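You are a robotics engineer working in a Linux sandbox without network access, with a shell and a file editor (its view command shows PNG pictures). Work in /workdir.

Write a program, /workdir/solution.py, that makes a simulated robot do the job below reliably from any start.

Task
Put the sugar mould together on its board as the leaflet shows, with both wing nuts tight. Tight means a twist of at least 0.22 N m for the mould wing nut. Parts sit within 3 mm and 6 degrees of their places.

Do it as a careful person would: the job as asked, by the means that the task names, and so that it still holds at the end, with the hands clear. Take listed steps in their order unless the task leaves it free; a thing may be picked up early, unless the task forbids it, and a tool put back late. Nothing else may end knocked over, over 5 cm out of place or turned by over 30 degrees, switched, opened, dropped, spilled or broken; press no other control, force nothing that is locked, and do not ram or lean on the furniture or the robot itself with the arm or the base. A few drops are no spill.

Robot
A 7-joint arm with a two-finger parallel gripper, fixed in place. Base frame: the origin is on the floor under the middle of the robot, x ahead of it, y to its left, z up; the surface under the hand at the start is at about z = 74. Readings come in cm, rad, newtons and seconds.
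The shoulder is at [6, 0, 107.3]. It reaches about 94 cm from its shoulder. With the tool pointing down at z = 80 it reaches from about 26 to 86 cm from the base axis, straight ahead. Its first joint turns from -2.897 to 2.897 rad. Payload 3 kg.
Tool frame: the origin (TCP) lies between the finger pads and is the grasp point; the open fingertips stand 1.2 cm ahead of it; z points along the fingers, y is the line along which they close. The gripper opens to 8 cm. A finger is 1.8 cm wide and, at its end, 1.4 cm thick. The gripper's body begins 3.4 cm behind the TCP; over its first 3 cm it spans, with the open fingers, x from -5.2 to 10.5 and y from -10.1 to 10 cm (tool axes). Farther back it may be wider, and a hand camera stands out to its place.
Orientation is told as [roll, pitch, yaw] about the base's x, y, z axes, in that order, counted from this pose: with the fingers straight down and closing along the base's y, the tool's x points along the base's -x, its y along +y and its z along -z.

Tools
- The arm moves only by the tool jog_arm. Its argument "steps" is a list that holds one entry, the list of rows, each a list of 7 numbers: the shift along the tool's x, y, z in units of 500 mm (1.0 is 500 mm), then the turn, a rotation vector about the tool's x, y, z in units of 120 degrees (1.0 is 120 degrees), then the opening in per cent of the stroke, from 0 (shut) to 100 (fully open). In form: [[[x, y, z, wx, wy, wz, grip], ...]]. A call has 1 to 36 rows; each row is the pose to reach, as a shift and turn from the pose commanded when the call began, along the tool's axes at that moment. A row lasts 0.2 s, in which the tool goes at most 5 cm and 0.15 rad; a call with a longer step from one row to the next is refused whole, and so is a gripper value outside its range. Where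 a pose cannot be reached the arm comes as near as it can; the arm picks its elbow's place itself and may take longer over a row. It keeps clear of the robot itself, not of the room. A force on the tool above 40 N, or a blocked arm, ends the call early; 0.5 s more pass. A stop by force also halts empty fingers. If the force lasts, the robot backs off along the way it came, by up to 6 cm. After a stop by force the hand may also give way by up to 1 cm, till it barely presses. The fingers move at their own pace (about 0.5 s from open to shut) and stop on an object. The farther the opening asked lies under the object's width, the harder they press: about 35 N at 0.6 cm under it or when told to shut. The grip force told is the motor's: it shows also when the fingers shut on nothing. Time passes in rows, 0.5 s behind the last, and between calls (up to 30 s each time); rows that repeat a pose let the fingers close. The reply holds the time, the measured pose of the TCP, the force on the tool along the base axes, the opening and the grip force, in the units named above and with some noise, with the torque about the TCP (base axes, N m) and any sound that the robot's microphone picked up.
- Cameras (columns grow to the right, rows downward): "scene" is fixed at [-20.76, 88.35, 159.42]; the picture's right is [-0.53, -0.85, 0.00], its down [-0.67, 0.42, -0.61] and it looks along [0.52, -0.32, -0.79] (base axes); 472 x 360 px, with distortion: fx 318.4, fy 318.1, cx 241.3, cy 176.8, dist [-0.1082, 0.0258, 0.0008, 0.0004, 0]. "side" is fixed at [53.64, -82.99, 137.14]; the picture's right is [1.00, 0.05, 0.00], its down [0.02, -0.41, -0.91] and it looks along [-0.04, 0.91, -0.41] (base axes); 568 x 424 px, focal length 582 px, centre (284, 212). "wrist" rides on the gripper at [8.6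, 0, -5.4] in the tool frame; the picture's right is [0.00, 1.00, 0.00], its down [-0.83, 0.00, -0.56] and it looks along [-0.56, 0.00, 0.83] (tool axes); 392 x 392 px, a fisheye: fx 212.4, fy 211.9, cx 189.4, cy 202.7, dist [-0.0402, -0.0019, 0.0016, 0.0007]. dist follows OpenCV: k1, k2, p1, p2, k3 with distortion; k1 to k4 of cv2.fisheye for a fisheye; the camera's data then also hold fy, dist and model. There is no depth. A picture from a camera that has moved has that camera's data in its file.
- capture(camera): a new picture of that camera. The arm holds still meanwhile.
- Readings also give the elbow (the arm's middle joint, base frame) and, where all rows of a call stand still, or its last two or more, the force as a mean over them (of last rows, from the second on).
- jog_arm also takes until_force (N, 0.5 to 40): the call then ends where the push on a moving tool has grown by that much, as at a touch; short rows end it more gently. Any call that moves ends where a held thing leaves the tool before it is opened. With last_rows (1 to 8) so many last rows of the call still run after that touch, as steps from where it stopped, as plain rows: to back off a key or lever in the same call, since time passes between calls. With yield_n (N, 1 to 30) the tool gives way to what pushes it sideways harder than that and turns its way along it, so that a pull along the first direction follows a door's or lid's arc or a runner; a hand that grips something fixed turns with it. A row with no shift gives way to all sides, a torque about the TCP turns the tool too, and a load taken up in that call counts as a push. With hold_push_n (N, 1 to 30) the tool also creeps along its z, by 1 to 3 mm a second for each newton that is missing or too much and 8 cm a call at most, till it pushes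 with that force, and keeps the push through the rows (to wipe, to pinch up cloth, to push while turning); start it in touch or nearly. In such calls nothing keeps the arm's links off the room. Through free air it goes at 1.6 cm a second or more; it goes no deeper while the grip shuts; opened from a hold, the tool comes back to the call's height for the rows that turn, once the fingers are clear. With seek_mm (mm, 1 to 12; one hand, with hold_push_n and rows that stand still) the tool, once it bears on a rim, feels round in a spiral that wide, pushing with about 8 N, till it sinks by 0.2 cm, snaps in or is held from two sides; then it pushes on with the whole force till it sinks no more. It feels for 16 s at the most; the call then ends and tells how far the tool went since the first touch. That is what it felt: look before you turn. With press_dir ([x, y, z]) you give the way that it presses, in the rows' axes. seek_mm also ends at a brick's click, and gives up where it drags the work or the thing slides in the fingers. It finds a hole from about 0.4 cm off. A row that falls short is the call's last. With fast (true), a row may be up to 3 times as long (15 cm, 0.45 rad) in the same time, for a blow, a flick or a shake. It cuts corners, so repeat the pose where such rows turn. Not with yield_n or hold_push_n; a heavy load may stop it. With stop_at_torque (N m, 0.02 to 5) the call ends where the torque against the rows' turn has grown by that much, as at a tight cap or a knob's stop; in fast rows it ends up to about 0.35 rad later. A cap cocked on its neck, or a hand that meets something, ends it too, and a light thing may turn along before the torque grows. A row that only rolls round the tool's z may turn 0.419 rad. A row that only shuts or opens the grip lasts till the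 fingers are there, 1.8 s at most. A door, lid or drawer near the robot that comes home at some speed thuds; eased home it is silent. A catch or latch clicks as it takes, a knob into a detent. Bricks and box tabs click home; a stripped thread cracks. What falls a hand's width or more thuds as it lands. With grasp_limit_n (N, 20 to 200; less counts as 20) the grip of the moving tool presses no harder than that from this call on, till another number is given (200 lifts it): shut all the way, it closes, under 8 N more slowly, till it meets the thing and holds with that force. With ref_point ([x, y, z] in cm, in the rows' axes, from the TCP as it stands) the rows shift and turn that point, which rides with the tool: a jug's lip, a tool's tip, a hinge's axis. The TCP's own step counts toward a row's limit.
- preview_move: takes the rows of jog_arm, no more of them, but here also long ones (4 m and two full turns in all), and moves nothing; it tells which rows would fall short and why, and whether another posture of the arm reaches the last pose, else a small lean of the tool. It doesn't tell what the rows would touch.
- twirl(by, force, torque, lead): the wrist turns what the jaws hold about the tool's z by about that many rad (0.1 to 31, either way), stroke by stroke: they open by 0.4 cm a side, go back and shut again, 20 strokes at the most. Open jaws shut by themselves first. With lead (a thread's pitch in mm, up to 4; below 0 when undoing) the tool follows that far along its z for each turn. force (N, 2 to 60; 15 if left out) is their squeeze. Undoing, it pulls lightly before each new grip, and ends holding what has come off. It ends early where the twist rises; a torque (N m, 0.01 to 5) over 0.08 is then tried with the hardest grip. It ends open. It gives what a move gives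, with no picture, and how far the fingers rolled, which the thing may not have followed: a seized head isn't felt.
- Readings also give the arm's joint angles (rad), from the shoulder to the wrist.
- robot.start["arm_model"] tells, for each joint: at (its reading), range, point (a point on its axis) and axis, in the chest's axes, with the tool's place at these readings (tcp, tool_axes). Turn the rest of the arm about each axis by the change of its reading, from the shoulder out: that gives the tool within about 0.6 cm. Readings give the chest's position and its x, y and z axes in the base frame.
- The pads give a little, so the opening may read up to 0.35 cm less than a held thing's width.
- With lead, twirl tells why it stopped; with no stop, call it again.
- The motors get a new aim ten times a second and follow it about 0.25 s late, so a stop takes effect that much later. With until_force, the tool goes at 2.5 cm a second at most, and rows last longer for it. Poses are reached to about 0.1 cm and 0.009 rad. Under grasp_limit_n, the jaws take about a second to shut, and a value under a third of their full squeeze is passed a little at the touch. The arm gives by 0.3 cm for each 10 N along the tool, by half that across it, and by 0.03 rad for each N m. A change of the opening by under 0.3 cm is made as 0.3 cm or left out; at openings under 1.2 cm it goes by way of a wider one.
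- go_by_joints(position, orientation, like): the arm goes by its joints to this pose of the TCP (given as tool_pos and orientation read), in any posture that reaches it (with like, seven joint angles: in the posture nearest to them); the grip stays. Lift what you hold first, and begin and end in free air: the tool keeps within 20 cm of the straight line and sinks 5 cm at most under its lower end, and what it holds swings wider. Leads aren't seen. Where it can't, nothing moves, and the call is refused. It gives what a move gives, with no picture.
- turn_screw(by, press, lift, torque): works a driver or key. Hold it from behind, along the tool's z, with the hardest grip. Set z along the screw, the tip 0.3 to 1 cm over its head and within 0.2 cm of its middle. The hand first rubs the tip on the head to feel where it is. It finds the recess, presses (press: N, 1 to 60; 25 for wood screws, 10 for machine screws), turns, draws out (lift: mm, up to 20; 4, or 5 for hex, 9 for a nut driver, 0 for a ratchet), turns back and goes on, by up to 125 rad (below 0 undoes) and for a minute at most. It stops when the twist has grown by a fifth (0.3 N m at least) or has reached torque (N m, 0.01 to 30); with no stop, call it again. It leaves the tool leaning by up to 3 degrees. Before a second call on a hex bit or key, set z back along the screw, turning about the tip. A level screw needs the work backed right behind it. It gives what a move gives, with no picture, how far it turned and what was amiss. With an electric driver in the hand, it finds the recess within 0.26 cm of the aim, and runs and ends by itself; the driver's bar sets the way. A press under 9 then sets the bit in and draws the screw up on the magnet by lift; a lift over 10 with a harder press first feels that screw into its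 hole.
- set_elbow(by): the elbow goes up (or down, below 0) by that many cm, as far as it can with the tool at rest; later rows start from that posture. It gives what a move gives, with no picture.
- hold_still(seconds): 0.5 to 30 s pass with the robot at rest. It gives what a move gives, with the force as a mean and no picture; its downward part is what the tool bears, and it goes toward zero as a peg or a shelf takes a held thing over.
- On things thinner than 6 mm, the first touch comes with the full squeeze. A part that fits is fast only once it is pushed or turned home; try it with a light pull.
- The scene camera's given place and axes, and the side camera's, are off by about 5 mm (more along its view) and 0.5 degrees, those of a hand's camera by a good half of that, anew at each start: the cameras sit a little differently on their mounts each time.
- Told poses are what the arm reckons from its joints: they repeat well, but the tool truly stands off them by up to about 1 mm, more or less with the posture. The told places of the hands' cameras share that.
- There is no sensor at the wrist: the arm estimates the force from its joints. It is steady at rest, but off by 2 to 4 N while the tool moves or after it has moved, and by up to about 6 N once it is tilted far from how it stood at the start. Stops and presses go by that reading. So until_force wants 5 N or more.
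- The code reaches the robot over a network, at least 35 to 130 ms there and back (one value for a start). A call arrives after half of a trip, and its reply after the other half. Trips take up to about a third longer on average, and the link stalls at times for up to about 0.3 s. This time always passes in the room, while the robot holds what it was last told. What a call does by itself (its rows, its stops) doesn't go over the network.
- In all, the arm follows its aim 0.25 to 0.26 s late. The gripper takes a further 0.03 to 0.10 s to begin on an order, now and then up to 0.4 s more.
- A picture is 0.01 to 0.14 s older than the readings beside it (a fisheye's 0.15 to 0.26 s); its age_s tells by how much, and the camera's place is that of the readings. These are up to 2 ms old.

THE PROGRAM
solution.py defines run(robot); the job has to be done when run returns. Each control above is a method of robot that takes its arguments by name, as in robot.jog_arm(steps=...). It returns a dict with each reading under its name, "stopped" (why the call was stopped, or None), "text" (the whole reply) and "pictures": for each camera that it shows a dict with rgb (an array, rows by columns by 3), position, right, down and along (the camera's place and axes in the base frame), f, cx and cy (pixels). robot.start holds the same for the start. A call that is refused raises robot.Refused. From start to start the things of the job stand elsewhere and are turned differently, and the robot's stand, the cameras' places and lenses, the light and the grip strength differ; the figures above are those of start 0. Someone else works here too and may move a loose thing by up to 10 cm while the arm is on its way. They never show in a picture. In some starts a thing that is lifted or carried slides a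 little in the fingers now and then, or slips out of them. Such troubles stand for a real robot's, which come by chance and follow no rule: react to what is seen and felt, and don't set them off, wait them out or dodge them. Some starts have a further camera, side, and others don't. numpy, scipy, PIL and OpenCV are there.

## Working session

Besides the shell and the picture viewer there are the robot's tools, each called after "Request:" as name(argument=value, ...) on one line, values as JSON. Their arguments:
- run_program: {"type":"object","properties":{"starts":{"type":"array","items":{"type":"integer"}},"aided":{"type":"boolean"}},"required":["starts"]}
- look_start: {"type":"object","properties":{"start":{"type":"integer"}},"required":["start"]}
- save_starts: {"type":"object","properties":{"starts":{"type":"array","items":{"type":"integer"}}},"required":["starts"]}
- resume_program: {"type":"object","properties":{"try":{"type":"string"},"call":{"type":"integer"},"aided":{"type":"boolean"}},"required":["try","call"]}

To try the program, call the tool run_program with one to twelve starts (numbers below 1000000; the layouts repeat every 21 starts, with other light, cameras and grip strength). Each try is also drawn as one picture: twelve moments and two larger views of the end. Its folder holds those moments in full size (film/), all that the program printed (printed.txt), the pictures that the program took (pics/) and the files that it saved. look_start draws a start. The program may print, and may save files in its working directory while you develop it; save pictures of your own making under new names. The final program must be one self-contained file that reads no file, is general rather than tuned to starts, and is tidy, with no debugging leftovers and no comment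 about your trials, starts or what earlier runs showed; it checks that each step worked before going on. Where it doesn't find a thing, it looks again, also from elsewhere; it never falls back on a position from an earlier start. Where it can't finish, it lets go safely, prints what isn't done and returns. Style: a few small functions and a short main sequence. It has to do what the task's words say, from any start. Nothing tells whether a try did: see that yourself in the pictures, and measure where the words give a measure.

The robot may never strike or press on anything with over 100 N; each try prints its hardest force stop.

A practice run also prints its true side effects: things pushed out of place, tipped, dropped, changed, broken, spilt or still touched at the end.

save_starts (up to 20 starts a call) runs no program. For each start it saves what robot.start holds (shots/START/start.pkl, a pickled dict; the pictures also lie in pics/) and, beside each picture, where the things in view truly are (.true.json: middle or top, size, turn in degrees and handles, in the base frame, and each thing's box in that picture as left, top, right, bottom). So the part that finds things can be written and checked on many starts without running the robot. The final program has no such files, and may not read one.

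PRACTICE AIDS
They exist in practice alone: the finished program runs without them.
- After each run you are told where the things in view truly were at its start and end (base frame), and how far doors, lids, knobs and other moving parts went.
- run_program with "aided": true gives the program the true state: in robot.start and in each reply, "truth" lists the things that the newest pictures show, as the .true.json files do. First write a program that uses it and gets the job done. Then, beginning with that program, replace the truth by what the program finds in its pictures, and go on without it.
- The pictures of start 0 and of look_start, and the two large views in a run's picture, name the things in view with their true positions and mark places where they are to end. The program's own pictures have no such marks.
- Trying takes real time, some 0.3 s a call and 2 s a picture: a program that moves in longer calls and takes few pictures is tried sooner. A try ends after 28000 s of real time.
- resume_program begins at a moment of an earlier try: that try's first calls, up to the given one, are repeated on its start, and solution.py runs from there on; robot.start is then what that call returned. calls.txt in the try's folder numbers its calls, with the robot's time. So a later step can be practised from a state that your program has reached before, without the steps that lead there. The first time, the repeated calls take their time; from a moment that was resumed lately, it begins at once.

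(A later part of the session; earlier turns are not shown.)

View /workdir/v/a.jpg

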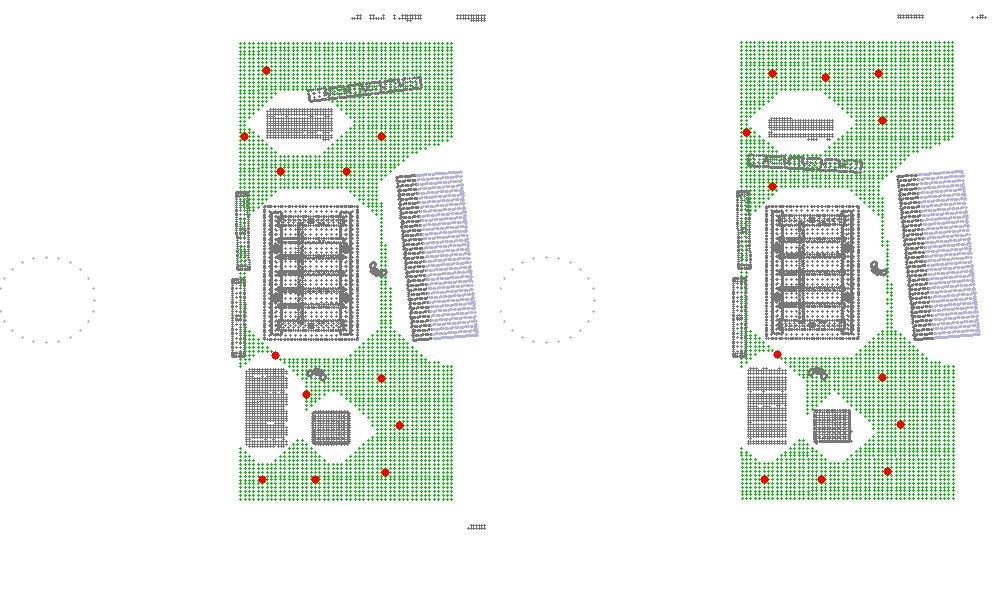

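```bash
cd /workdir; cmp solution.py v/final_a.py && echo "solution.py = final_a"; for d in runs/071_start*; do cmp -s $d/solution.py solution.py && s=same || s=DIFFERENT; echo "== ${d#runs/} ($s)"; grep -a -v -i -E "gimbal|as_euler" $d/printed.txt | uniq -c | cut -c1-170; done; ls runs | tail -2; grep -n -E "open\(|pickle|truth|trace\(" solution.py
```

```text
solution.py = final_a
== 071_start136 (same)
      1 Trying again, because the arm was stopped on its way.
      1 Trying again, because the side rail does not sit in its place.
      1 Trying again, because the locking peg does not sit in its place.
      1 Trying again, because the fingers missed the locking peg.
      1 Trying again, because the end block did not come up.
      1 Trying again, because the arm was stopped on its way.
      7 Trying again, because no way was found to take the long comb.
      1 Not done, because no way was found to take the long comb. Still to be fitted: 1 x long comb, 2 x clamp bar, 2 x wing nut.
== 071_start137 (same)
      1 Trying again, because the fingers met something beside the locking peg.
      1 The mould is put together and both wing nuts are tight.
== 071_start138 (same)
      1 Trying again, because the long comb would not go in.
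      1 Trying again, because the wing nut does not come down tight.
      1 The mould is put together and both wing nuts are tight.
== 071_start139 (same)
      1 Trying again, because the cross slat did not come up.
      1 Trying again, because the cross slat would not go in.
      1 Trying again, because the cross slat is no longer where it was.
      1 Trying again, because the long comb would not go in.
      1 The mould is put together and both wing nuts are tight.
== 071_start140 (same)
      1 The mould is put together and both wing nuts are tight.
== 071_start141 (same)
      1 The mould is put together and both wing nuts are tight.
== 071_start142 (same)
      1 Trying again, because the arm was stopped on its way.
      1   if arm.reply["stopped"] or not (arm.swing(postures, end) and arm.move(goal, goal)):
      1 The mould is put together and both wing nuts are tight.
== 071_start143 (same)
      2 Trying again, because the locking peg would not go in.
      1 The mould is put together and both wing nuts are tight.
== 071_start144 (same)
      1 Trying again, because the side rail is no longer where it was.
      1 Trying again, because the long comb would not go in.
      1 Trying again, because the clamp bar did not come up.
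      1   if arm.reply["stopped"] or not (arm.swing(postures, end) and arm.move(goal, goal)):
      1 The mould is put together and both wing nuts are tight.
== 071_start146 (same)
      1 The mould is put together and both wing nuts are tight.
071_start144
071_start146
```

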